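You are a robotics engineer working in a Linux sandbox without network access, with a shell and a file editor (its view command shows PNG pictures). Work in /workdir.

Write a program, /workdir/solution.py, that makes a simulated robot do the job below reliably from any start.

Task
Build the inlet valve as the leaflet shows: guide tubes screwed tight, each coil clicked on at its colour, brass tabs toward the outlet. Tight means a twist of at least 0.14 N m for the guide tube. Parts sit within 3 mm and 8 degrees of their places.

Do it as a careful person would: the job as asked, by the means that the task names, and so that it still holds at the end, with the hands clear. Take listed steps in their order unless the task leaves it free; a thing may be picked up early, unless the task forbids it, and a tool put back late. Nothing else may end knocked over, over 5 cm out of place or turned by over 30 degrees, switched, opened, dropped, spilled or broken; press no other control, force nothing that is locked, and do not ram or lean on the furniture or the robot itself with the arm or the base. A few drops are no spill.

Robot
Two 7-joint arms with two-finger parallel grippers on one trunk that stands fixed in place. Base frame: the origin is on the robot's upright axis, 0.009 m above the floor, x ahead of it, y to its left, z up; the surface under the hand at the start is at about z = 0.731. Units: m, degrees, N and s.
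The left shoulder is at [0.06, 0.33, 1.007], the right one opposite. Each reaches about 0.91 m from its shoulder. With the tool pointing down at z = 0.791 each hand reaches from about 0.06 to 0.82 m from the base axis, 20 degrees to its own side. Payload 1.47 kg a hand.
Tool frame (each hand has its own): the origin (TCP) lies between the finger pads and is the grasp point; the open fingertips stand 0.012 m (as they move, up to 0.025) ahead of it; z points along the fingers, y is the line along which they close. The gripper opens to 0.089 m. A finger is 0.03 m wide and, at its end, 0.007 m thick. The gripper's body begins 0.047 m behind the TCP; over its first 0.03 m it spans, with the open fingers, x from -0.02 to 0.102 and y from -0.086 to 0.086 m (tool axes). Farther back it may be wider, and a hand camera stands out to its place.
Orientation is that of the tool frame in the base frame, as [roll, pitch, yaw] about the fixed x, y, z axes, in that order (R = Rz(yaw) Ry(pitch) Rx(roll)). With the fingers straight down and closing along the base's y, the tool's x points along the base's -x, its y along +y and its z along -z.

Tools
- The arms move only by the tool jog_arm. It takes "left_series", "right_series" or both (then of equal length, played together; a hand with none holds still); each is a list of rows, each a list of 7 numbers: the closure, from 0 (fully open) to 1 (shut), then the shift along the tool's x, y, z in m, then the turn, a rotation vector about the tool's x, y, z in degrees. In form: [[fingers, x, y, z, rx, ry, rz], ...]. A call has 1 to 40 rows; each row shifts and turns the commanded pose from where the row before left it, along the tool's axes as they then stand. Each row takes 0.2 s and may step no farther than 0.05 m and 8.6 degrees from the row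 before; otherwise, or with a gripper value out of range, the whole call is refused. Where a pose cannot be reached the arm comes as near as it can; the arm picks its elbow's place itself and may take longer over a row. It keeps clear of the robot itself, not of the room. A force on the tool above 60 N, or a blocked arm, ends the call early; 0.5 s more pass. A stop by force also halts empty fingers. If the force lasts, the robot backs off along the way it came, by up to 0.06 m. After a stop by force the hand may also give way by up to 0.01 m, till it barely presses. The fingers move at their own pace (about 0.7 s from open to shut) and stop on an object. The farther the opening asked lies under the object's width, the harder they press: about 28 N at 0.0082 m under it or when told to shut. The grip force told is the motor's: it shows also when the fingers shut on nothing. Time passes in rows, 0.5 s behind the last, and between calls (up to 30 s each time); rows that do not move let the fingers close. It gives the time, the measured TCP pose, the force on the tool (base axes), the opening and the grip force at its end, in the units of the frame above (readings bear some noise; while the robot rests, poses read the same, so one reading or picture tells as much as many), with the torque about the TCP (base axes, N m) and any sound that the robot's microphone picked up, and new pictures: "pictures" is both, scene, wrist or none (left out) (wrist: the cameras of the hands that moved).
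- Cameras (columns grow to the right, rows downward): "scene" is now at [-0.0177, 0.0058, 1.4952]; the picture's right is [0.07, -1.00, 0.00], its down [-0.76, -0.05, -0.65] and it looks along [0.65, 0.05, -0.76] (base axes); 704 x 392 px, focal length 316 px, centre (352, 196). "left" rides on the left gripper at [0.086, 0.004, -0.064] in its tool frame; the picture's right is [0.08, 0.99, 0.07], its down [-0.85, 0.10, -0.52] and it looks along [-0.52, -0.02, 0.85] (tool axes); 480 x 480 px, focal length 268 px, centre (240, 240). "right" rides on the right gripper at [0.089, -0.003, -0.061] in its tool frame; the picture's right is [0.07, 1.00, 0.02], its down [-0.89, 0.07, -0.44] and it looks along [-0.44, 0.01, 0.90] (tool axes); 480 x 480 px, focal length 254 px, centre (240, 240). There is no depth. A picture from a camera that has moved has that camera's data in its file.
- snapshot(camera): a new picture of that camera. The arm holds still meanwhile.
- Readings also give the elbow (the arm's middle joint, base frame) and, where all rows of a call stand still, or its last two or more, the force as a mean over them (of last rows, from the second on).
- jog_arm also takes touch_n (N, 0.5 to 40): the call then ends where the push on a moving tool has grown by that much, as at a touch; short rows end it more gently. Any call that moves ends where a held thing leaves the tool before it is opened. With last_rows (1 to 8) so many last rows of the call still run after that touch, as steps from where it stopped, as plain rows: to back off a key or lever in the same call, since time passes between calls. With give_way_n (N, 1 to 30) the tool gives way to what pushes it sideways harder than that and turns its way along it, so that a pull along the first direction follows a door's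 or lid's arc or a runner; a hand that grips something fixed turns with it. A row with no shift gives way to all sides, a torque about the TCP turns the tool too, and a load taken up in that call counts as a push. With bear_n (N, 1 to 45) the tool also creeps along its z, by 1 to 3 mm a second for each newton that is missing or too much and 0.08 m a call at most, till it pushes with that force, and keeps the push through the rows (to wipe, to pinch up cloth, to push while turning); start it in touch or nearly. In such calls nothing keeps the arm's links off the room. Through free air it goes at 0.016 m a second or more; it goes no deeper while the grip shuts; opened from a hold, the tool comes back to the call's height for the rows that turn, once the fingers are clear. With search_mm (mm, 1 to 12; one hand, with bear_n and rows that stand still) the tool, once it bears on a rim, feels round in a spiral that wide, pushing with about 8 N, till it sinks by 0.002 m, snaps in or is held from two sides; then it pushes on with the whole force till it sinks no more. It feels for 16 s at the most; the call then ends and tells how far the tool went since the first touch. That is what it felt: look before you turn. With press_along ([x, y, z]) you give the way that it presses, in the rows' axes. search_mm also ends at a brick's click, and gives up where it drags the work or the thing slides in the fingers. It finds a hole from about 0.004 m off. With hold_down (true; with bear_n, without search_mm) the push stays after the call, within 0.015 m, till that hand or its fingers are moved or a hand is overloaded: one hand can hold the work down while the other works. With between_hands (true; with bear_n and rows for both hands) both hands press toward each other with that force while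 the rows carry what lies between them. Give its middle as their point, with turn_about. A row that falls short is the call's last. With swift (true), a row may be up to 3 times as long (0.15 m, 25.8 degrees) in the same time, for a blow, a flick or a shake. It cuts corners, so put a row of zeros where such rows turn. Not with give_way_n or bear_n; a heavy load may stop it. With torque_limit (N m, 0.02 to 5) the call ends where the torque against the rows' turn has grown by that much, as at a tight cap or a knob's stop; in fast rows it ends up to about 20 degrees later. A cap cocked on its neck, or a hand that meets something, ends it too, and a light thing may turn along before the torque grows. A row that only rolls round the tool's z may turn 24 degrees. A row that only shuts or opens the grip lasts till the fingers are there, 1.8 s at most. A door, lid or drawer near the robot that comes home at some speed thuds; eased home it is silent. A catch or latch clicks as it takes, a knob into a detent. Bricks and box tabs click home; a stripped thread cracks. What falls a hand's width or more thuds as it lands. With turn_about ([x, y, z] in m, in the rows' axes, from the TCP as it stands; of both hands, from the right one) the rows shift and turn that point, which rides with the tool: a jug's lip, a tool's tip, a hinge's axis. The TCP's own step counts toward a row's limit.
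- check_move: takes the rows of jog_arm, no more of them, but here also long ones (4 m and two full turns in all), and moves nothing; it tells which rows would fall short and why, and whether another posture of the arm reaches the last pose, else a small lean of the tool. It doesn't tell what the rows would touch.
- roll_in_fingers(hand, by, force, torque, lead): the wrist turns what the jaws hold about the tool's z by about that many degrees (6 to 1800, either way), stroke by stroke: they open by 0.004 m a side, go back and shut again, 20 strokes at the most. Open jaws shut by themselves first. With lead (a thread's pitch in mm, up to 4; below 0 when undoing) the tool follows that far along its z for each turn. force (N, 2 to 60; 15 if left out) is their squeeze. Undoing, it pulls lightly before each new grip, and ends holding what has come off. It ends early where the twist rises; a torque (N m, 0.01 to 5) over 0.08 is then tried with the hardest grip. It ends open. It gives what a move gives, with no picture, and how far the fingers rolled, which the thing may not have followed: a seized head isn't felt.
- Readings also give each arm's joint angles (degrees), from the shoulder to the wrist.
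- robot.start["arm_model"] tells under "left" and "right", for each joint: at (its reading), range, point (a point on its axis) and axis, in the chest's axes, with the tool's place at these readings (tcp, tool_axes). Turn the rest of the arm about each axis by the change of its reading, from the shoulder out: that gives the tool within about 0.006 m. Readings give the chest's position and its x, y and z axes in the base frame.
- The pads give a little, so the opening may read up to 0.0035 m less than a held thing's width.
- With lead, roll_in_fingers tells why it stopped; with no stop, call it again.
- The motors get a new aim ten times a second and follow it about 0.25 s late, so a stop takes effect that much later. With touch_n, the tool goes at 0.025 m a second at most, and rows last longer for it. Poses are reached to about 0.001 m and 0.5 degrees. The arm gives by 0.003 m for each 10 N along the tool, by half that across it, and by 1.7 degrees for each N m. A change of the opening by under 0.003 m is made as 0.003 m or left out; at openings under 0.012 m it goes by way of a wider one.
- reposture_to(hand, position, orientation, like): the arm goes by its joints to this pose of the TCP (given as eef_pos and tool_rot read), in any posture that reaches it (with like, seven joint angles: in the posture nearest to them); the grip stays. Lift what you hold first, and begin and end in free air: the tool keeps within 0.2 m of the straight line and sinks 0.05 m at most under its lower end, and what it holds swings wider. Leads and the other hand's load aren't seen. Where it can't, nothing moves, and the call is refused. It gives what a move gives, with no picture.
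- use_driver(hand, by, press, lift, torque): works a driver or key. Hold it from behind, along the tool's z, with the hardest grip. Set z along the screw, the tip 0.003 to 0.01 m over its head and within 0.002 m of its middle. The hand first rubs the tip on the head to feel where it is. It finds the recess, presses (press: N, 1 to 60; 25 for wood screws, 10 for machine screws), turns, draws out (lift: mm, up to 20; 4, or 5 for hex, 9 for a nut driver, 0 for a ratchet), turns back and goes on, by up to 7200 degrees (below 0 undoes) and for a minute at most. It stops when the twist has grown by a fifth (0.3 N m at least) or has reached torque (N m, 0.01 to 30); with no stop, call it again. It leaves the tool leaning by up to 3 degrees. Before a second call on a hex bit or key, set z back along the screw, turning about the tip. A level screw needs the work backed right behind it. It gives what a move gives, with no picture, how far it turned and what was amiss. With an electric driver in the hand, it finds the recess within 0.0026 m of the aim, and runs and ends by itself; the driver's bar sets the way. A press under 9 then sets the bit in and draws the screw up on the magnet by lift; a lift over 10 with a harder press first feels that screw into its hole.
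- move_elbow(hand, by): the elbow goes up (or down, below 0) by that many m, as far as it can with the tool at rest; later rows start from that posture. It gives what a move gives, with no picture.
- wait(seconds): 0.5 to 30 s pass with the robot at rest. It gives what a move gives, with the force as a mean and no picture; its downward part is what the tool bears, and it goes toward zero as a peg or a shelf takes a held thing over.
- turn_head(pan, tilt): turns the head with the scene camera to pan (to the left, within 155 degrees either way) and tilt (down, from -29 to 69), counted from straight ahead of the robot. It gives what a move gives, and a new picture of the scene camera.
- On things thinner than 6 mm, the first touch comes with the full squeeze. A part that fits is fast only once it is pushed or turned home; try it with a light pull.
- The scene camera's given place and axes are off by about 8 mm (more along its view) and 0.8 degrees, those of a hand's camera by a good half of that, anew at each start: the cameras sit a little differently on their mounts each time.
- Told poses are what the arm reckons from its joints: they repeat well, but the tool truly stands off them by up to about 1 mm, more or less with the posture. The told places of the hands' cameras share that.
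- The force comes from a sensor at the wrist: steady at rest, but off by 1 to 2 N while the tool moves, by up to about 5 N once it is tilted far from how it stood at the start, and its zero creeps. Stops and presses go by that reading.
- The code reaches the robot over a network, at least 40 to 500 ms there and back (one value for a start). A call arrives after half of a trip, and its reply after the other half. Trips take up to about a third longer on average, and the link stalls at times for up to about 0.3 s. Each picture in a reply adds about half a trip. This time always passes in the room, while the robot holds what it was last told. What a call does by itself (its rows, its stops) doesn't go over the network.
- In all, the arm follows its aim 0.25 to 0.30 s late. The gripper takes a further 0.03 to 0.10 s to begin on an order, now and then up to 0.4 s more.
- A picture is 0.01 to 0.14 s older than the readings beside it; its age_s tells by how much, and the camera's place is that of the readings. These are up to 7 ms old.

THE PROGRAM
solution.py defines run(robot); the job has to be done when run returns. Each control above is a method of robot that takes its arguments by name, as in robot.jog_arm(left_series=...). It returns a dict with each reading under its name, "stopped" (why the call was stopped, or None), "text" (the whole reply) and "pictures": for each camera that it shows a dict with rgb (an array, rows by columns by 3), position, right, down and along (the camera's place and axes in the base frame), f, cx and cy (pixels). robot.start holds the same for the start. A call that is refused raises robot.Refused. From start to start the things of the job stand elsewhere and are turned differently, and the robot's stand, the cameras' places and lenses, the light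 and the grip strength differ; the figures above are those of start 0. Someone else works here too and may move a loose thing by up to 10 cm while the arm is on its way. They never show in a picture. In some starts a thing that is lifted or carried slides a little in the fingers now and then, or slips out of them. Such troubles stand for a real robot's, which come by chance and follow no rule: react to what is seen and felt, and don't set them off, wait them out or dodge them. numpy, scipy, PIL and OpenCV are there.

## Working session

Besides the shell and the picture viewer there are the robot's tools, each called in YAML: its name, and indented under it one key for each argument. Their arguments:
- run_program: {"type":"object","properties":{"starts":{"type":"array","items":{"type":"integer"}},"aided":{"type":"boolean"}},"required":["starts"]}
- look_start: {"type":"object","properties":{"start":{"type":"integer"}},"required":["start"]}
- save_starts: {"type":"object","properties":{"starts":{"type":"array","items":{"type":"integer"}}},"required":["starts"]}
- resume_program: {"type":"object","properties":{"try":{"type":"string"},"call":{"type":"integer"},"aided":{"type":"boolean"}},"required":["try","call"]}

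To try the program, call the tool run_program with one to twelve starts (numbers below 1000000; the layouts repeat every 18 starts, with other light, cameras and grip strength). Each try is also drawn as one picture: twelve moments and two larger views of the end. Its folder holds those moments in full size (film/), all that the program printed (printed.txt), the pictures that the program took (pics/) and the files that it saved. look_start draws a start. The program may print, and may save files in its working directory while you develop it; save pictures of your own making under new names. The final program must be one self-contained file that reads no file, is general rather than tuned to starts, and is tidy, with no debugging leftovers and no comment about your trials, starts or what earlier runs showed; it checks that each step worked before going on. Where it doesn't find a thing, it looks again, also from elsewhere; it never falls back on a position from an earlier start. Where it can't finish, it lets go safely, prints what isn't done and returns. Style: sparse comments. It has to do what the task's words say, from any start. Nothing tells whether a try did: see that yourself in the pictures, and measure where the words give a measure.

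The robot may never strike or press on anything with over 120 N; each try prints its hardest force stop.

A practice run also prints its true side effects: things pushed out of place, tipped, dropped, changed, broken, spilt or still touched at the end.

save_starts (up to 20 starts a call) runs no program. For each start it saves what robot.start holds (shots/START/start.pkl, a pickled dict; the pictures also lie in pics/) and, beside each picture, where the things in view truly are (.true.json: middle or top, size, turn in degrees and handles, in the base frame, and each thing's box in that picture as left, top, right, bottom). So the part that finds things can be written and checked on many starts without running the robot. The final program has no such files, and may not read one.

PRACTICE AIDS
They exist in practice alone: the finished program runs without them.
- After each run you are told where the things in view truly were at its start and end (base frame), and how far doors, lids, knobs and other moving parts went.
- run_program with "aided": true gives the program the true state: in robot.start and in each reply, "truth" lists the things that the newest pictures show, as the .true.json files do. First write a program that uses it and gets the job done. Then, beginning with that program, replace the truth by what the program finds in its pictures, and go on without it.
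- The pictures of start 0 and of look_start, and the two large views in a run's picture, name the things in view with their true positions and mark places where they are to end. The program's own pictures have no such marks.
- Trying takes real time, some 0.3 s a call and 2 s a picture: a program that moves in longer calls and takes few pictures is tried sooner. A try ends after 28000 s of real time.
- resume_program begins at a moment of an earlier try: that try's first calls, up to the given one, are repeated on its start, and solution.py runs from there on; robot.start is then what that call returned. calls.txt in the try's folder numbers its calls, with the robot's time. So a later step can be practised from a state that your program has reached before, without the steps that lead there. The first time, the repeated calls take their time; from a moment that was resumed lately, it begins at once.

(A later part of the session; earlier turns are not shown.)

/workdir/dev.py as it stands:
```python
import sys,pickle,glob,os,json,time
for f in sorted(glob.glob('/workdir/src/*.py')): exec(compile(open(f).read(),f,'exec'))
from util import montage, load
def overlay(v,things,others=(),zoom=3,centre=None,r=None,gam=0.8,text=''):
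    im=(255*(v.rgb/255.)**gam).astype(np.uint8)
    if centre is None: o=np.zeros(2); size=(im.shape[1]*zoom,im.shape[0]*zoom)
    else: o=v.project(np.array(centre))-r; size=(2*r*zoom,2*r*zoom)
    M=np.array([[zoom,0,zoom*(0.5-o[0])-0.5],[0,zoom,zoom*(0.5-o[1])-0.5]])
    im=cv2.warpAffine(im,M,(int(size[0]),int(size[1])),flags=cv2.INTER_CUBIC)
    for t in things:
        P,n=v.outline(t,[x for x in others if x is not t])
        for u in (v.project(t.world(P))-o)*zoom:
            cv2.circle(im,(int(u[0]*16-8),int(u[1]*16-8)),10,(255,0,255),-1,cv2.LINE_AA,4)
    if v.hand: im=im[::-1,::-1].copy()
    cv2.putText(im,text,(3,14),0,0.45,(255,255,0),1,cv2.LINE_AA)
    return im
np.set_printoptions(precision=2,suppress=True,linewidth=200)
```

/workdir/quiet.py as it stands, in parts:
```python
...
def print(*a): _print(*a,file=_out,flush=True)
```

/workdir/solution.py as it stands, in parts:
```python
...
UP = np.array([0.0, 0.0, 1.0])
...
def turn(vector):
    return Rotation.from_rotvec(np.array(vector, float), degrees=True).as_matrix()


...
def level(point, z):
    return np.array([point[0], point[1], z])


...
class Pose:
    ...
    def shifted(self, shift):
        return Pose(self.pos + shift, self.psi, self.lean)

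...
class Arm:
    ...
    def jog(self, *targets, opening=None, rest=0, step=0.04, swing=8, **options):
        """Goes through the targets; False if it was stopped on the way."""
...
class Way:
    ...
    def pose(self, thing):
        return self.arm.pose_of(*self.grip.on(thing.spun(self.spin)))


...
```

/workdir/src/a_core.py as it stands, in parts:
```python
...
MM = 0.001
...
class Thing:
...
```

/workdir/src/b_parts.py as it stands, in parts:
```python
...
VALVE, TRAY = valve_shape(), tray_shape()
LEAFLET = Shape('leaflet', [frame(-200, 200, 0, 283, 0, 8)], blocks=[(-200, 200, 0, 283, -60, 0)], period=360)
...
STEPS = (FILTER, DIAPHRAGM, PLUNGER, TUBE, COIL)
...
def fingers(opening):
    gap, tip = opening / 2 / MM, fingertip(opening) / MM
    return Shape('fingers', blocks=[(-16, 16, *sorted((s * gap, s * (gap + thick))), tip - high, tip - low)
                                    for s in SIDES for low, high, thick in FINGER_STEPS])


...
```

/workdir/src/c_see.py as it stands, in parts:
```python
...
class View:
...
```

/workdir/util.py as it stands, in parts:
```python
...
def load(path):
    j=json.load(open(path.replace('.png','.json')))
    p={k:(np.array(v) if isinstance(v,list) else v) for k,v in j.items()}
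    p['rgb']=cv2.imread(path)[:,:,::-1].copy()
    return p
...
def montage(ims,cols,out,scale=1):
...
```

```bash
cd /workdir && cat > tr.py <<'EOF'
"""tr.py RUN name c0 c1 : truth of a thing and the tool over calls"""
import sys,pickle,glob,numpy as np
def runpath(r): return glob.glob(f'/workdir/runs/{int(r):03d}_*')[0]
if __name__=='__main__':
    L=pickle.load(open(runpath(sys.argv[1])+'/log.pkl','rb'))['calls']
    for i in range(int(sys.argv[3]),min(int(sys.argv[4])+1,len(L))):
        n,kw,r=L[i]
        if isinstance(r,str) or not r.get('truth'): continue
        h='left' if 'left_series' in kw or kw.get('hand')=='left' else 'right'
        T=[t for t in r['truth'] if sys.argv[2] in t['name']]
        if h+'_eef_pos' in r:
            p=np.array(r[h+'_eef_pos']); T=sorted(T,key=lambda t:np.linalg.norm(p-t['centre']))[:1]
            print(i,h,p,r[h+'_tool_rot'],bool(r.get('pictures')),[(t['centre'],t['yaw'],t['tilt']) for t in T])
EOF
python tr.py 15 diaphragm 54 79; python tr.py 15 body 78 79; ls runs/015_start5/pics | tail -12
python - <<'EOF'
from util import *
ims=[load(f'runs/015_start5/pics/{n}.png')['rgb'][::-1,::-1] for n in ['068_left','069_left','071_left','079_left']]
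montage(ims,2,'pics/a.png',1.3)
EOF
```

```text
54 right [ 0.5866 -0.1865  0.829 ] [-179.9, -0.3, 15.2] True [([0.587, -0.186, 0.748], -33.0, 0)]
55 right [ 0.5866 -0.1862  0.8139] [-179.9, -0.3, 15.2] False [([0.587, -0.186, 0.748], -33.0, 0)]
56 right [ 0.5865 -0.1863  0.7744] [-179.9, -0.3, 15.2] True [([0.587, -0.186, 0.748], -33.0, 0)]
57 right [ 0.5867 -0.1861  0.7748] [-179.9, -0.3, 15.2] True [([0.587, -0.186, 0.748], -33.0, 0)]
58 right [ 0.5868 -0.1864  0.8143] [-179.9, -0.3, 15.2] False [([0.587, -0.186, 0.787], -33.0, 0)]
59 right [ 0.6471 -0.0195  0.8493] [179.8, -0.4, 28.5] True [([0.648, -0.019, 0.822], -19.0, 0)]
60 right [ 0.6465 -0.0191  0.8245] [179.8, -0.4, 28.5] False [([0.647, -0.019, 0.798], -19.0, 0)]
61 right [ 0.6464 -0.0196  0.8114] [179.8, -0.3, 28.5] False [([0.647, -0.02, 0.785], -19.0, 0)]
62 right [ 0.6465 -0.0196  0.8114] [179.8, -0.4, 28.5] False [([0.647, -0.02, 0.785], -19.0, 0)]
63 right [ 0.6465 -0.0201  0.8718] [179.8, -0.4, 28.5] True [([0.647, -0.02, 0.785], -19.0, 0)]
64 right [ 0.5797 -0.3055  0.9585] [-179.7, -0.5, -30.0] False [([0.647, -0.02, 0.785], -19.0, 0)]
65 left [0.6036 0.2946 0.8293] [179.6, -0.1, 29.5] True [([0.603, 0.295, 0.748], 166.0, 0)]
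66 left [0.6029 0.2955 0.8306] [179.9, -0.1, 30.6] True [([0.603, 0.295, 0.748], 166.0, 0)]
67 left [0.6033 0.2957 0.815 ] [179.9, -0.1, 30.6] False [([0.603, 0.295, 0.748], 166.0, 0)]
68 left [0.603  0.295  0.7752] [179.9, -0.1, 30.6] True [([0.603, 0.295, 0.748], 166.0, 0)]
69 left [0.603  0.2952 0.7754] [179.9, -0.1, 30.6] True [([0.603, 0.295, 0.748], 166.0, 0)]
70 left [0.6033 0.2958 0.8157] [179.9, -0.1, 30.6] False [([0.604, 0.296, 0.788], 166.0, 0)]
71 left [0.6698 0.057  0.8498] [179.9, -0.1, -31.3] True [([0.67, 0.057, 0.822], 105.0, 0)]
72 left [0.67   0.0571 0.8251] [179.9, -0.1, -31.3] False [([0.67, 0.057, 0.798], 105.0, 0)]
73 left [0.6697 0.0571 0.8246] [179.9, -0.1, -31.3] False [([0.67, 0.057, 0.797], 105.0, 0)]
74 left [0.6694 0.0574 0.8167] [179.9, -0.1, -31.3] False [([0.669, 0.057, 0.79], 106.0, 13)]
75 left [0.6709 0.0561 0.8242] [179.9, -0.1, -31.3] False [([0.67, 0.056, 0.797], 106.0, 13)]
76 left [0.6696 0.0561 0.8248] [179.9, -0.1, -31.2] False [([0.669, 0.056, 0.798], 106.0, 13)]
77 left [0.6696 0.0564 0.8144] [179.9, -0.1, -31.3] False [([0.669, 0.056, 0.788], 105.0, 19)]
78 left [0.6696 0.0564 0.8144] [179.9, -0.1, -31.2] False [([0.668, 0.057, 0.787], 107.0, 15)]
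79 left [0.6699 0.056  0.8746] [179.9, -0.1, -31.3] True [([0.668, 0.057, 0.787], 107.0, 14)]
78 left [0.6696 0.0564 0.8144] [179.9, -0.1, -31.2] False [([0.636, 0.025, 0.758], -107.0, 0)]
79 left [0.6699 0.056  0.8746] [179.9, -0.1, -31.3] True [([0.636, 0.025, 0.758], -107.0, 0)]
089_left.json
089_left.png
091_left.json
091_left.png
093_left.json
093_left.png
094_left.json
094_left.png
096_left.json
096_left.png
105_left.json
105_left.pngTraceback (most recent call last):
  File "<stdin>", line 2, in <module>
  File "/workdir/util.py", line 3, in load
    j=json.load(open(path.replace('.png','.json')))
                ~~~~^^^^^^^^^^^^^^^^^^^^^^^^^^^^^^
FileNotFoundError: [Errno 2] No such file or directory: 'runs/015_start5/pics/071_left.json'
```

View /workdir/pics/a.png

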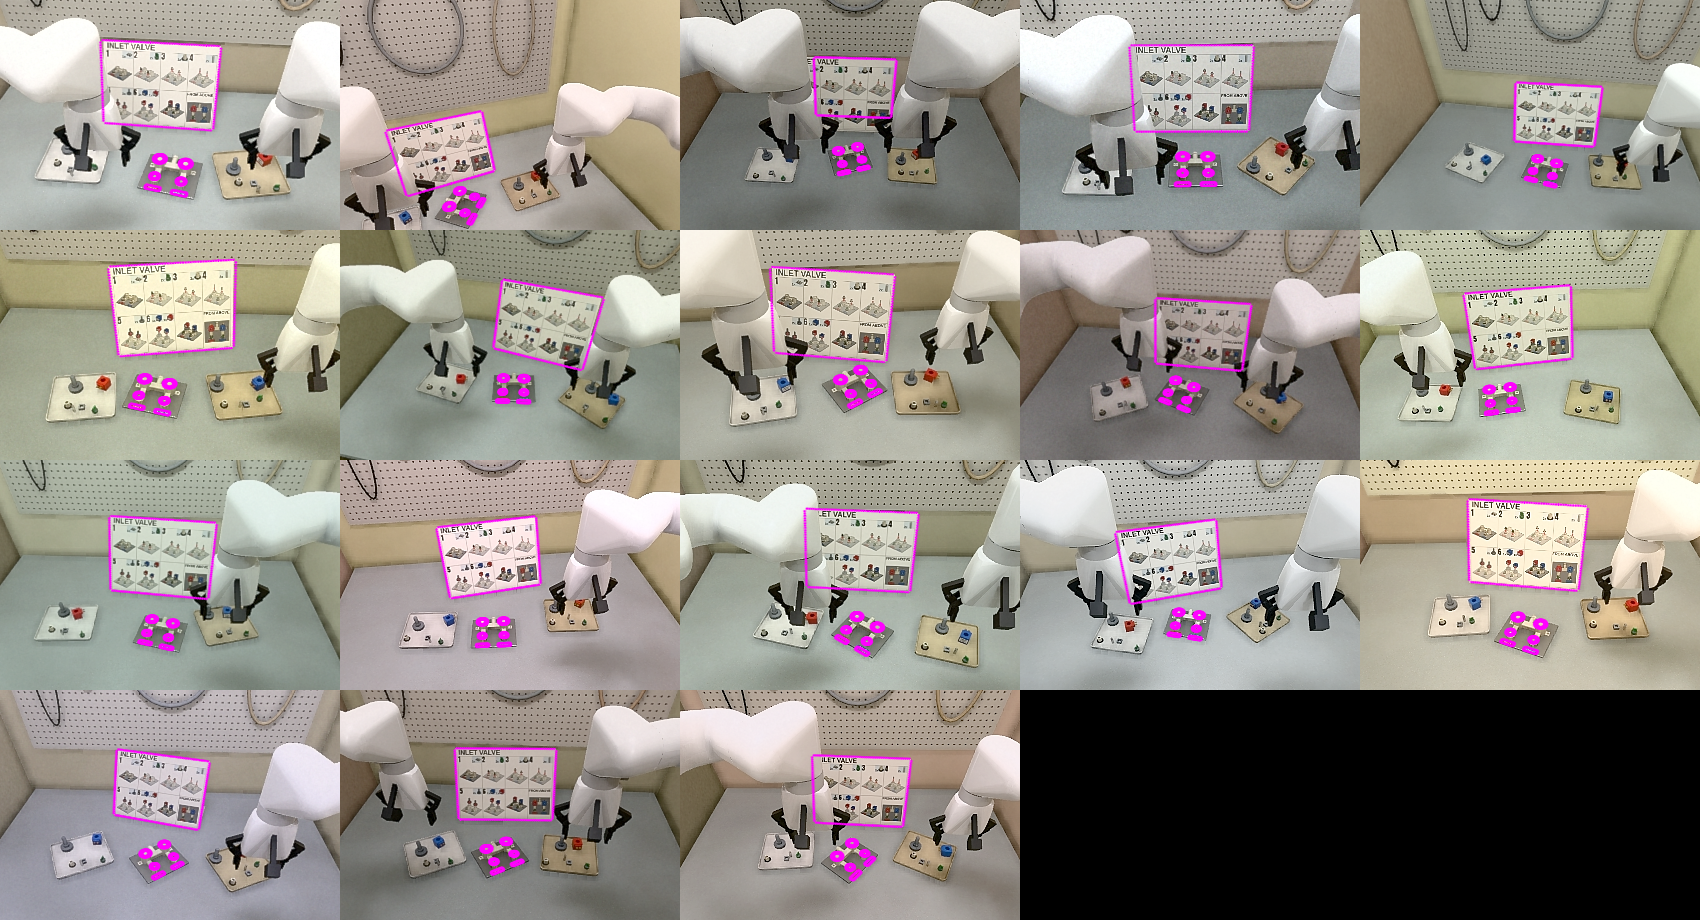

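```bash
cd /workdir && head -30 runs/015_start5/calls.txt | cut -c1-160; ls runs/015_start5/pics | grep png | tr '\n' ' '; cat runs/015_start5/pics/105_left.json; python - <<'EOF'
import pickle
L=pickle.load(open('runs/015_start5/log.pkl','rb'))['calls']
print([(i,list(r['pictures'])) for i,(n,k,r) in enumerate(L) if r.get('pictures')])
print(L[79][2]['pictures'])
print(L[79][2]['truth'][:3])
EOF
```

```text
1 2.0 s reposture_to
2 4.7 s reposture_to
3 6.0 s turn_head
4 6.3 s snapshot
5 13.9 s jog_arm
6 18.8 s jog_arm
7 20.1 s turn_head
8 20.4 s snapshot
9 25.4 s jog_arm
10 30.8 s jog_arm
11 38.4 s jog_arm
12 44.0 s jog_arm
13 49.7 s jog_arm
14 58.3 s jog_arm
15 62.1 s jog_arm
16 67.2 s jog_arm
17 75.0 s jog_arm
18 81.0 s jog_arm
19 86.7 s jog_arm
20 92.7 s jog_arm
21 100.2 s jog_arm
22 104.9 s jog_arm
23 109.7 s jog_arm
24 139.0 s jog_arm
25 144.2 s jog_arm
26 152.8 s jog_arm
27 157.5 s jog_arm
28 162.3 s jog_arm
29 179.0 s jog_arm
30 184.6 s jog_arm
000_left.png 000_right.png 000_scene.png 003_scene.png 004_scene.png 008_scene.png 009_scene.png 010_left.png 011_left.png 013_left.png 015_left.png 017_left.png 021_right.png 022_right.png 024_right.png 026_right.png 028_right.png 030_right.png 032_right.png 034_right.png 035_right.png 039_left.png 040_left.png 042_left.png 043_left.png 047_right.png 049_right.png 051_right.png 053_right.png 054_right.png 059_right.png 062_left.png 064_left.png 065_left.png 068_left.png 069_left.png 074_left.png 076_right.png 079_right.png 080_right.png 082_right.png 087_right.png 089_left.png 091_left.png 093_left.png 094_left.png 096_left.png 105_left.png {"position": [0.753, 0.0131, 0.9396], "right": [-0.5229, -0.8524, 0.0034], "down": [-0.7558, 0.4655, 0.4604], "along": [-0.394, 0.2381, -0.8877], "f": 248.1, "cx": 240.0, "cy": 240.0, "age_s":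 0.106}[(0, ['scene', 'right', 'left']), (3, ['scene']), (4, ['scene']), (7, ['scene']), (8, ['scene']), (9, ['left']), (10, ['left']), (11, ['left']), (12, ['left']), (13, ['left']), (15, ['right']), (16, ['right']), (17, ['right']), (18, ['right']), (19, ['right']), (20, ['right']), (21, ['right']), (22, ['right']), (23, ['right']), (25, ['left']), (26, ['left']), (27, ['left']), (28, ['left']), (30, ['right']), (32, ['right']), (33, ['right']), (35, ['right']), (36, ['right']), (40, ['right']), (42, ['left']), (44, ['left']), (45, ['left']), (47, ['left']), (48, ['left']), (52, ['left']), (54, ['right']), (56, ['right']), (57, ['right']), (59, ['right']), (63, ['right']), (65, ['left']), (66, ['left']), (68, ['left']), (69, ['left']), (71, ['left']), (79, ['left'])]
{'left': {'position': array([0.753 , 0.0131, 0.9396]), 'right': array([-0.5229, -0.8524,  0.0034]), 'down': array([-0.7558,  0.4655,  0.4604]), 'along': array([-0.394 ,  0.2381, -0.8877]), 'f': 248.1, 'cx': 240.0, 'cy': 240.0, 'age_s': 0.106, 'call': 79}}
[{'name': 'inlet valve body', 'centre': [0.636, 0.025, 0.758], 'size': [0.174, 0.143, 0.048], 'yaw': -107.0, 'tilt': 0, 'foot_top_z': [0.734, 0.782]}, {'name': 'diaphragm', 'centre': [0.668, 0.057, 0.787], 'size': [0.026, 0.026, 0.019], 'yaw': 107.0, 'tilt': 14, 'foot_top_z': [0.773, 0.801]}, {'name': 'plunger', 'centre': [0.581, 0.272, 0.752], 'size': [0.009, 0.009, 0.029], 'yaw': -164.0, 'tilt': 0, 'foot_top_z': [0.738, 0.767]}]
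```

```bash
cd /workdir && cat >> dev.py <<'EOF'
SHAPES={s.name:s for s in (VALVE,TRAY,LEAFLET,*STEPS)}
class Run:
    def __init__(s,n):
        s.dir=glob.glob(f'/workdir/runs/{int(n):03d}_*')[0]; L=pickle.load(open(s.dir+'/log.pkl','rb')); s.calls,s.events=L['calls'],L['events']; s.extra=L
        s.files={}
        for cam in ('scene','left','right'):
            F=sorted(glob.glob(s.dir+f'/pics/*_{cam}.png'),key=lambda f:int(os.path.basename(f).split('_')[0]))
            I=[i for i,(n,k,r) in enumerate(s.calls) if not isinstance(r,str) and cam in (r.get('pictures') or {})]
            for i,f in zip(I[::-1],F[::-1]): s.files[i,cam]=f
    def pic(s,i):
        cam=list(s.calls[i][2]['pictures'])[0]
        return cam,dict(s.calls[i][2]['pictures'][cam],rgb=cv2.imread(s.files[i,cam])[:,:,::-1].copy())
    def reading(s,i):
        while 'left_eef_pos' not in s.calls[i][2]: i-=1
        return s.calls[i][2]
    def cal(s):
        if 'cal' in s.extra: return s.extra['cal']
        l=[l for l in open(s.dir+'/out.txt') if l.startswith('CAL')][0]
        a=[np.array(x.split(']')[0].split(),float) for x in l.split('[')[1:4]]
        return dict(left=(a[0],a[2]*MM),right=(a[1],-a[2]*MM))
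    def view(s,i):
        cam,p=s.pic(i)
        if cam=='scene': return View(p)
        e,o=s.cal()[cam]; r=s.reading(i)
        hand=Thing(fingers(r[cam+'_grip_width']),r[cam+'_eef_pos']+o,Rotation.from_euler('xyz',r[cam+'_tool_rot'],degrees=True).as_matrix())
        v=View(dict(p,position=p['position']+o),e,hand); v.call=i; v.cam=cam; return v
    def ev(s,i): return [(k,w,unpack(t),q) for k,w,t,q,V in s.events if any(v[0]==i for v in V)]
def unpack(t): return t and Thing(SHAPES[t[0]],*t[1:])
EOF
python - <<'EOF'
from dev import *
R=Run(15); ims=[]
for i in (30,32,33,36,40,66,68,69,71,79):
    v=R.view(i); t=[e[2] for e in R.ev(i) if e[2].shape is not VALVE][-1]
    ims.append(overlay(v,[],zoom=3,centre=t.middle,r=60,text=str(i)))
montage(ims,5,'pics/a.png')
EOF
```

```text
(no output)
```

View /workdir/pics/a.png

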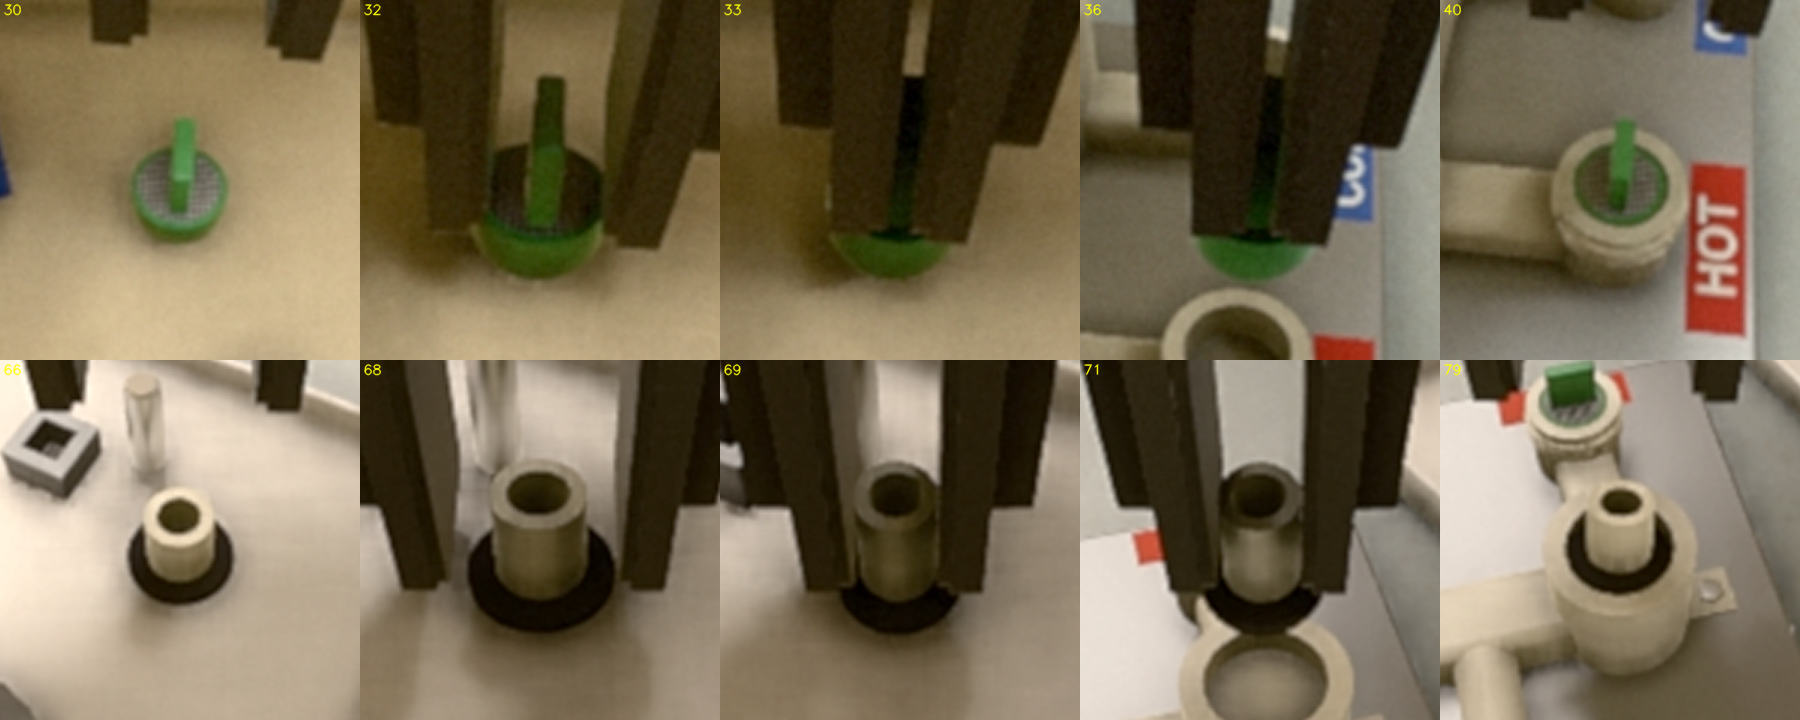

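```bash
cd /workdir && ls -l --time-style=full-iso solution.py runs/015_start5 runs/015_start5/pics | awk '{print $7,$9}' | sort | sed -n '1,8p;$p'; python - <<'EOF'
from dev import *
R=Run(15)
# commanded vs measured
aim={}
for i,(n,kw,r) in enumerate(R.calls):
    if n=='reposture_to':
        h=kw['hand']; aim[h]=(np.array(r[h+'_eef_pos']),Rotation.from_euler('xyz',r[h+'_tool_rot'],degrees=True).as_matrix())
    if n=='jog_arm':
        h='left' if 'left_series' in kw else 'right'; p,A=aim[h]
        for row in kw[h+'_series']: p=p+A@row[1:4]; A=A@turn(row[4:])
        M=Rotation.from_euler('xyz',r[h+'_tool_rot'],degrees=True).as_matrix()
        print(i,h[0],p*1000,np.array(r[h+'_eef_pos'])*1000,(r[h+'_eef_pos']-p)*1000,Rotation.from_matrix(A).as_euler('xyz',degrees=True),r[h+'_tool_rot'],'STOP' if r['stopped'] else '')
        aim[h]=(p,A)
        if r['stopped']: aim[h]=(level(p,r[h+'_eef_pos'][2]),A)
EOF
```

```text
 
 
 
 
 
 
00:00:00.000000000 000_left.json
00:00:00.000000000 000_left.png
20:00:52.621346351 film
5 l [580.   353.01 960.  ] [580.1 354.2 960.2] [0.1  1.19 0.2 ] [180.   0.  30.] [179.6, 0.1, 30.1] 
6 r [ 580.   -306.99  960.  ] [ 580.4 -307.3  960.2] [ 0.4  -0.31  0.2 ] [180.   0. -30.] [-180.0, -0.2, -29.8] 
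9 l [608.37   7.19 905.  ] [608.5   7.5 906.6] [0.13 0.31 1.6 ] [180.     0.    31.84] [180.0, 0.3, 31.8] 
10 l [639.26  -1.56 845.  ] [639.9  -0.7 845.9] [0.64 0.86 0.9 ] [180.     0.   102.17] [-179.8, 0.3, 102.1] 
11 l [569.01  57.69 845.  ] [568.7  57.5 845.7] [-0.31 -0.19  0.7 ] [180.   -24.   -28.17] [-179.9, -24.1, -28.4] 
12 l [634.48  58.52 835.  ] [634.9  58.8 836.2] [0.42 0.28 1.2 ] [-180.      0.    -87.66] [179.9, 0.0, -87.7] 
13 l [666.23  37.25 845.  ] [666.1  38.2 846.2] [-0.13  0.95  1.2 ] [ 180.      0.   -157.75] [-179.8, -0.2, -157.8] 
14 l [580.   352.44 960.  ] [580.7 353.1 960.1] [0.7  0.66 0.1 ] [180.   0.  30.] [179.7, -0.1, 29.8] 
15 r [610.62  36.8  905.  ] [609.2  37.1 906. ] [-1.42  0.3   1.  ] [180.    0.  -28.6] [-179.9, 0.1, -28.3] 
16 r [641.96  51.12 845.  ] [641.1  51.4 845.9] [-0.86  0.28  0.9 ] [-180.      0.    -98.69] [-179.9, 0.0, -98.6] 
17 r [571.72 -15.17 845.  ] [571.4 -14.4 846.3] [-0.32  0.77  1.3 ] [180.   -24.    31.58] [-179.8, -24.1, 31.7] 
18 r [639.15  -5.69 835.  ] [637.7  -5.3 835.3] [-1.45  0.39  0.3 ] [180.     0.    91.47] [179.7, -0.1, 91.5] 
19 r [665.43  19.22 845.  ] [664.5  20.3 845.5] [-0.93  1.08  0.5 ] [180.     0.   161.84] [179.7, -0.2, 161.9] 
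20 r [ 639.82 -274.57  963.24] [ 639.2 -274.1  963.4] [-0.62  0.47  0.16] [180.   -0.   98.4] [180.0, 0.0, 98.5] 
21 r [ 638.19 -278.76  893.24] [ 637.4 -278.2  893.2] [-0.79  0.56 -0.04] [180.     0.   107.97] [179.7, 0.1, 107.8] 
22 r [ 599.23 -254.38  893.24] [ 598.5 -254.1  893.2] [-0.73  0.28 -0.04] [180.    -0.     7.97] [-179.8, 0.0, 8.0] 
23 r [ 630.   -220.24  893.24] [ 628.9 -219.9  893.5] [-1.1   0.34  0.26] [-180.     -0.    -92.03] [-179.8, 0.3, -91.9] 
24 r [ 580.01 -304.89  959.75] [ 578.9 -304.5  959.6] [-1.11  0.39 -0.15] [180.   0. -30.] [-179.6, -0.1, -30.2] 
25 l [637.23 325.22 963.74] [637.9 326.  962.7] [ 0.67  0.78 -1.04] [-180.      0.    -93.48] [179.9, -0.2, -93.7] 
26 l [648.72 282.33 893.74] [649.3 282.9 893.1] [ 0.58  0.57 -0.64] [-180.      0.   -107.52] [-179.9, -0.2, -107.7] 
27 l [609.95 257.65 893.74] [610.1 258.5 893.4] [ 0.15  0.85 -0.34] [180.    -0.    -7.52] [179.8, -0.1, -7.9] 
28 l [640.99 223.75 893.74] [641.1 224.6 893.2] [ 0.11  0.85 -0.54] [180.    -0.    92.48] [179.9, 0.4, 92.3] 
29 l [579.99 355.27 960.25] [580.4 356.3 959.6] [ 0.41  1.03 -0.65] [180.   0.  30.] [179.6, 0.0, 29.7] 
30 r [ 603.95 -299.63  830.11] [ 603.6 -298.7  830.8] [-0.35  0.93  0.69] [180.     0.    89.54] [179.9, -0.2, 89.7] 
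31 r [ 604.49 -299.49  817.77] [ 603.8 -298.8  817.7] [-0.69  0.69 -0.07] [180.     0.    89.17] [179.7, -0.2, 89.2] 
32 r [ 604.49 -299.49  777.77] [ 603.8 -299.   778.8] [-0.69  0.49  1.03] [180.     0.    89.17] [179.7, -0.2, 89.2] 
33 r [ 604.49 -299.49  777.77] [ 603.8 -299.   778.9] [-0.69  0.49  1.13] [180.     0.    89.17] [179.7, -0.2, 89.2] 
34 r [ 604.49 -299.49  817.77] [ 603.4 -298.8  818.4] [-1.09  0.69  0.63] [180.     0.    89.17] [179.8, -0.2, 89.2] 
35 r [611.75  74.37 840.6 ] [610.3  75.5 842.6] [-1.45  1.13  2.  ] [180.     0.    73.31] [-180.0, -0.4, 73.5] 
36 r [613.21  73.24 838.6 ] [611.4  73.6 840.3] [-1.81  0.36  1.7 ] [180.     0.    73.31] [-180.0, -0.4, 73.5] 
37 r [613.43  73.22 813.81] [612.   73.9 815.2] [-1.43  0.68  1.39] [180.     0.    73.31] [-180.0, -0.4, 73.5] 
38 r [613.43  73.22 792.58] [612.3  74.  800. ] [-1.13  0.78  7.42] [180.     0.    73.31] [-180.0, -0.4, 73.5] STOP
39 r [613.43  73.22 800.  ] [612.3  74.  800. ] [-1.13  0.78  0.  ] [180.     0.    73.31] [-180.0, -0.4, 73.5] 
40 r [613.43  73.22 860.  ] [612.3  73.5 860. ] [-1.13  0.28  0.  ] [180.     0.    73.31] [-180.0, -0.4, 73.5] 
41 r [ 581.15 -305.67  959.75] [ 579.4 -305.5  958.8] [-1.75  0.17 -0.95] [180.  -0. -30.] [-179.8, -0.3, -29.9] 
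42 l [577.69 209.02 830.61] [577.8 209.4 831.5] [0.11 0.38 0.89] [-180.     -0.    -20.67] [179.7, -0.3, -21.1] 
43 l [577.84 209.65 817.77] [578.6 210.1 818.4] [0.76 0.45 0.63] [-180.      0.    -25.12] [179.7, -0.4, -25.3] 
44 l [577.84 209.65 777.77] [578.4 209.6 778.8] [ 0.56 -0.05  1.03] [-180.      0.    -25.12] [179.7, -0.4, -25.3] 
45 l [577.84 209.65 777.77] [578.5 209.6 778.8] [ 0.66 -0.05  1.03] [-180.      0.    -25.12] [179.7, -0.4, -25.3] 
46 l [577.84 209.65 817.77] [577.9 209.5 818.9] [ 0.06 -0.15  1.13] [-180.      0.    -25.12] [179.7, -0.4, -25.3] 
47 l [588.61  -3.52 841.15] [587.6  -3.3 843.4] [-1.01  0.22  2.25] [-180.      0.   -106.69] [-179.6, -0.3, -107.0] 
48 l [589.61  -3.73 838.91] [589.   -3.1 841.2] [-0.61  0.63  2.29] [-180.      0.   -106.69] [-179.6, -0.3, -107.0] 
49 l [589.49  -3.6  813.23] [588.3  -2.9 815.7] [-1.19  0.7   2.47] [-180.     0.  -106.7] [-179.6, -0.3, -107.0] 
50 l [589.49  -3.6  792.  ] [588.8  -3.1 800.2] [-0.69  0.5   8.2 ] [-180.     0.  -106.7] [-179.6, -0.3, -107.0] STOP
51 l [589.49  -3.6  800.2 ] [588.8  -3.1 800.2] [-0.69  0.5   0.  ] [-180.     0.  -106.7] [-179.6, -0.3, -107.0] 
52 l [589.49  -3.6  860.2 ] [588.   -3.2 860.3] [-1.49  0.4   0.1 ] [-180.     0.  -106.7] [-179.6, -0.3, -107.0] 
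53 l [580.68 354.6  960.25] [581.4 355.6 958.1] [ 0.72  1.   -2.15] [180.  -0.  30.] [179.6, -0.1, 29.5] 
54 r [ 587.22 -186.71  830.11] [ 586.6 -186.5  829. ] [-0.62  0.21 -1.11] [180.    -0.    14.97] [-179.9, -0.3, 15.2] 
55 r [ 587.32 -186.97  814.58] [ 586.6 -186.2  813.9] [-0.72  0.77 -0.68] [180.     0.    14.99] [-179.9, -0.3, 15.2] 
56 r [ 587.32 -186.97  774.58] [ 586.5 -186.3  774.4] [-0.82  0.67 -0.18] [180.     0.    14.99] [-179.9, -0.3, 15.2] 
57 r [ 587.32 -186.97  774.58] [ 586.7 -186.1  774.8] [-0.62  0.87  0.22] [180.     0.    14.99] [-179.9, -0.3, 15.2] 
58 r [ 587.32 -186.97  814.58] [ 586.8 -186.4  814.3] [-0.52  0.57 -0.28] [180.     0.    14.99] [-179.9, -0.3, 15.2] 
59 r [648.15 -19.89 848.74] [647.1 -19.5 849.3] [-1.05  0.39  0.56] [180.    0.   28.4] [179.8, -0.4, 28.5] 
60 r [647.99 -19.99 824.54] [646.5 -19.1 824.5] [-1.49  0.89 -0.04] [180.    -0.    28.31] [179.8, -0.4, 28.5] 
61 r [647.99 -19.99 806.38] [646.4 -19.6 811.4] [-1.59  0.39  5.02] [180.    -0.    28.31] [179.8, -0.3, 28.5] STOP
62 r [647.99 -19.99 811.4 ] [646.5 -19.6 811.4] [-1.49  0.39  0.  ] [180.    -0.    28.31] [179.8, -0.4, 28.5] 
63 r [647.99 -19.99 871.4 ] [646.5 -20.1 871.8] [-1.49 -0.11  0.4 ] [180.    -0.    28.31] [179.8, -0.4, 28.5] 
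64 r [ 581.5  -305.75  959.75] [ 579.7 -305.5  958.5] [-1.8   0.25 -1.25] [180.  -0. -30.] [-179.7, -0.5, -30.0] 
65 l [603.2  294.6  830.61] [603.6 294.6 829.3] [ 0.4  -0.   -1.31] [180.    -0.    30.24] [179.6, -0.1, 29.5] 
66 l [602.11 295.09 831.93] [602.9 295.5 830.6] [ 0.79  0.41 -1.33] [-179.6     0.09   30.97] [179.9, -0.1, 30.6] 
67 l [602.09 295.29 816.76] [603.3 295.7 815. ] [ 1.21  0.41 -1.76] [-179.6     0.09   31.04] [179.9, -0.1, 30.6] 
68 l [601.89 295.5  776.76] [603.  295.  775.2] [ 1.11 -0.5  -1.56] [-179.6     0.09   31.04] [179.9, -0.1, 30.6] 
69 l [601.89 295.5  776.76] [603.  295.2 775.4] [ 1.11 -0.3  -1.36] [-179.6     0.09   31.04] [179.9, -0.1, 30.6] 
70 l [602.09 295.29 816.76] [603.3 295.8 815.7] [ 1.21  0.51 -1.06] [-179.6     0.09   31.04] [179.9, -0.1, 30.6] 
71 l [671.42  57.19 849.4 ] [669.8  57.  849.8] [-1.62 -0.19  0.4 ] [-179.9     0.4   -30.98] [179.9, -0.1, -31.3] 
72 l [671.63  57.57 824.46] [670.   57.1 825.1] [-1.63 -0.47  0.64] [-179.89    0.4   -30.91] [179.9, -0.1, -31.3] 
73 l [670.64  57.13 824.07] [669.7  57.1 824.6] [-0.94 -0.03  0.53] [-179.89    0.4   -30.91] [179.9, -0.1, -31.3] 
74 l [670.55  57.22 805.91] [669.4  57.4 816.7] [-1.15  0.18 10.79] [-179.89    0.4   -30.91] [179.9, -0.1, -31.3] STOP
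75 l [671.62  56.56 824.7 ] [670.9  56.1 824.2] [-0.72 -0.46 -0.5 ] [-179.89    0.4   -30.91] [179.9, -0.1, -31.3] 
76 l [670.75  56.49 825.22] [669.6  56.1 824.8] [-1.15 -0.39 -0.42] [-179.89    0.4   -30.91] [179.9, -0.1, -31.2] 
77 l [670.65  56.59 807.06] [669.6  56.4 814.4] [-1.05 -0.19  7.34] [-179.89    0.4   -30.91] [179.9, -0.1, -31.3] STOP
78 l [670.65  56.59 814.4 ] [669.6  56.4 814.4] [-1.05 -0.19  0.  ] [-179.89    0.4   -30.91] [179.9, -0.1, -31.2] 
79 l [670.96  56.28 874.4 ] [669.9  56.  874.6] [-1.06 -0.28  0.2 ] [-179.89    0.4   -30.91] [179.9, -0.1, -31.3] 
```

```bash
cd /workdir && cat > e1.py <<'EOF'


def run(robot):
    a=Arm(robot,'left'); a.opening=0.01185
    f=open('e.txt','w')
    def show(tag):
        T=min([t for t in a.reply['truth'] if 'diaph' in t['name']],key=lambda t:norm(a.pose.pos-t['centre']))
        print(tag,np.round(a.aim.pos*1000,2),np.round(a.pose.pos*1000,2),np.round(a.aim.lean,2),np.round(a.pose.lean,2),a.force,a.width,a.grip,T['centre'],T['tilt'],T['size'],file=f,flush=True)
    a.jog(a.aim.shifted(UP*0.01),rest=3,pictures='wrist'); show('up')
    for ax in (0,1):
      for s in (1,-1):
        for i in range(10):
            a.jog(a.aim.shifted(np.eye(3)[ax]*0.00025*s),rest=2); show('xy'[ax])
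    for s in (1,-1):
        for i in range(8):
            a.jog(replace(a.aim,lean=a.aim.lean+(0,0.15*s,0)),rest=2); show('lean')
    for w in (0.008,0.004,0):
        a.jog(opening=w,rest=4,pictures='wrist'); show('w')
EOF
cat src/[a-d]*.py e1.py > solution.py
```

```text
(no output)
```

resume_program:
  try: "015_start5"
  call: 72
  aided: true

```text
start 5: the program ran to its end; ended at 392 s after 60 calls; force stops 0; side effects: iv seal0 is still touched; picture: runs/016_start5/film.png
truly, at the start (base frame, m): inlet valve body middle [0.636, 0.025, 0.758], turned -107.0 degrees; diaphragm middle [0.603, 0.295, 0.748], turned 166.0 degrees; plunger middle [0.581, 0.272, 0.752], turned -164.0 degrees; filter screen middle [0.578, 0.21, 0.75], turned -25.0 degrees; diaphragm middle [0.587, -0.186, 0.748], turned -33.0 degrees; plunger middle [0.58, -0.234, 0.752], turned -50.0 degrees; filter screen middle [0.604, -0.299, 0.75], turned 91.0 degrees; guide tube middle [0.677, 0.283, 0.767], turned 118.0 degrees; red coil middle [0.675, 0.195, 0.753], turned 62.0 degrees; guide tube middle [0.663, -0.173, 0.767], turned -121.0 degrees; blue coil middle [0.658, -0.299, 0.753], turned 29.0 degrees; beige parts tray middle [0.63, -0.25, 0.741], turned -86.0 degrees
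truly, at the end (base frame, m): inlet valve body middle [0.636, 0.025, 0.758], turned -107.0 degrees; diaphragm middle [0.671, 0.057, 0.807], turned 105.0 degrees; plunger middle [0.581, 0.272, 0.752], turned -164.0 degrees; filter screen middle [0.589, -0.003, 0.772], turned -107.0 degrees; diaphragm middle [0.647, -0.02, 0.785], turned -19.0 degrees; plunger middle [0.58, -0.234, 0.752], turned -50.0 degrees; filter screen middle [0.612, 0.074, 0.772], turned 74.0 degrees; guide tube middle [0.677, 0.283, 0.767], turned 118.0 degrees; red coil middle [0.675, 0.195, 0.753], turned 62.0 degrees; guide tube middle [0.663, -0.173, 0.767], turned -121.0 degrees; blue coil middle [0.658, -0.299, 0.753], turned 29.0 degrees; white parts tray middle [0.64, 0.254, 0.741], turned -87.0 degrees; beige parts tray middle [0.63, -0.25, 0.741], turned -86.0 degrees; valve leaflet middle [0.934, -0.044, 0.865], turned -86.0 degrees
```

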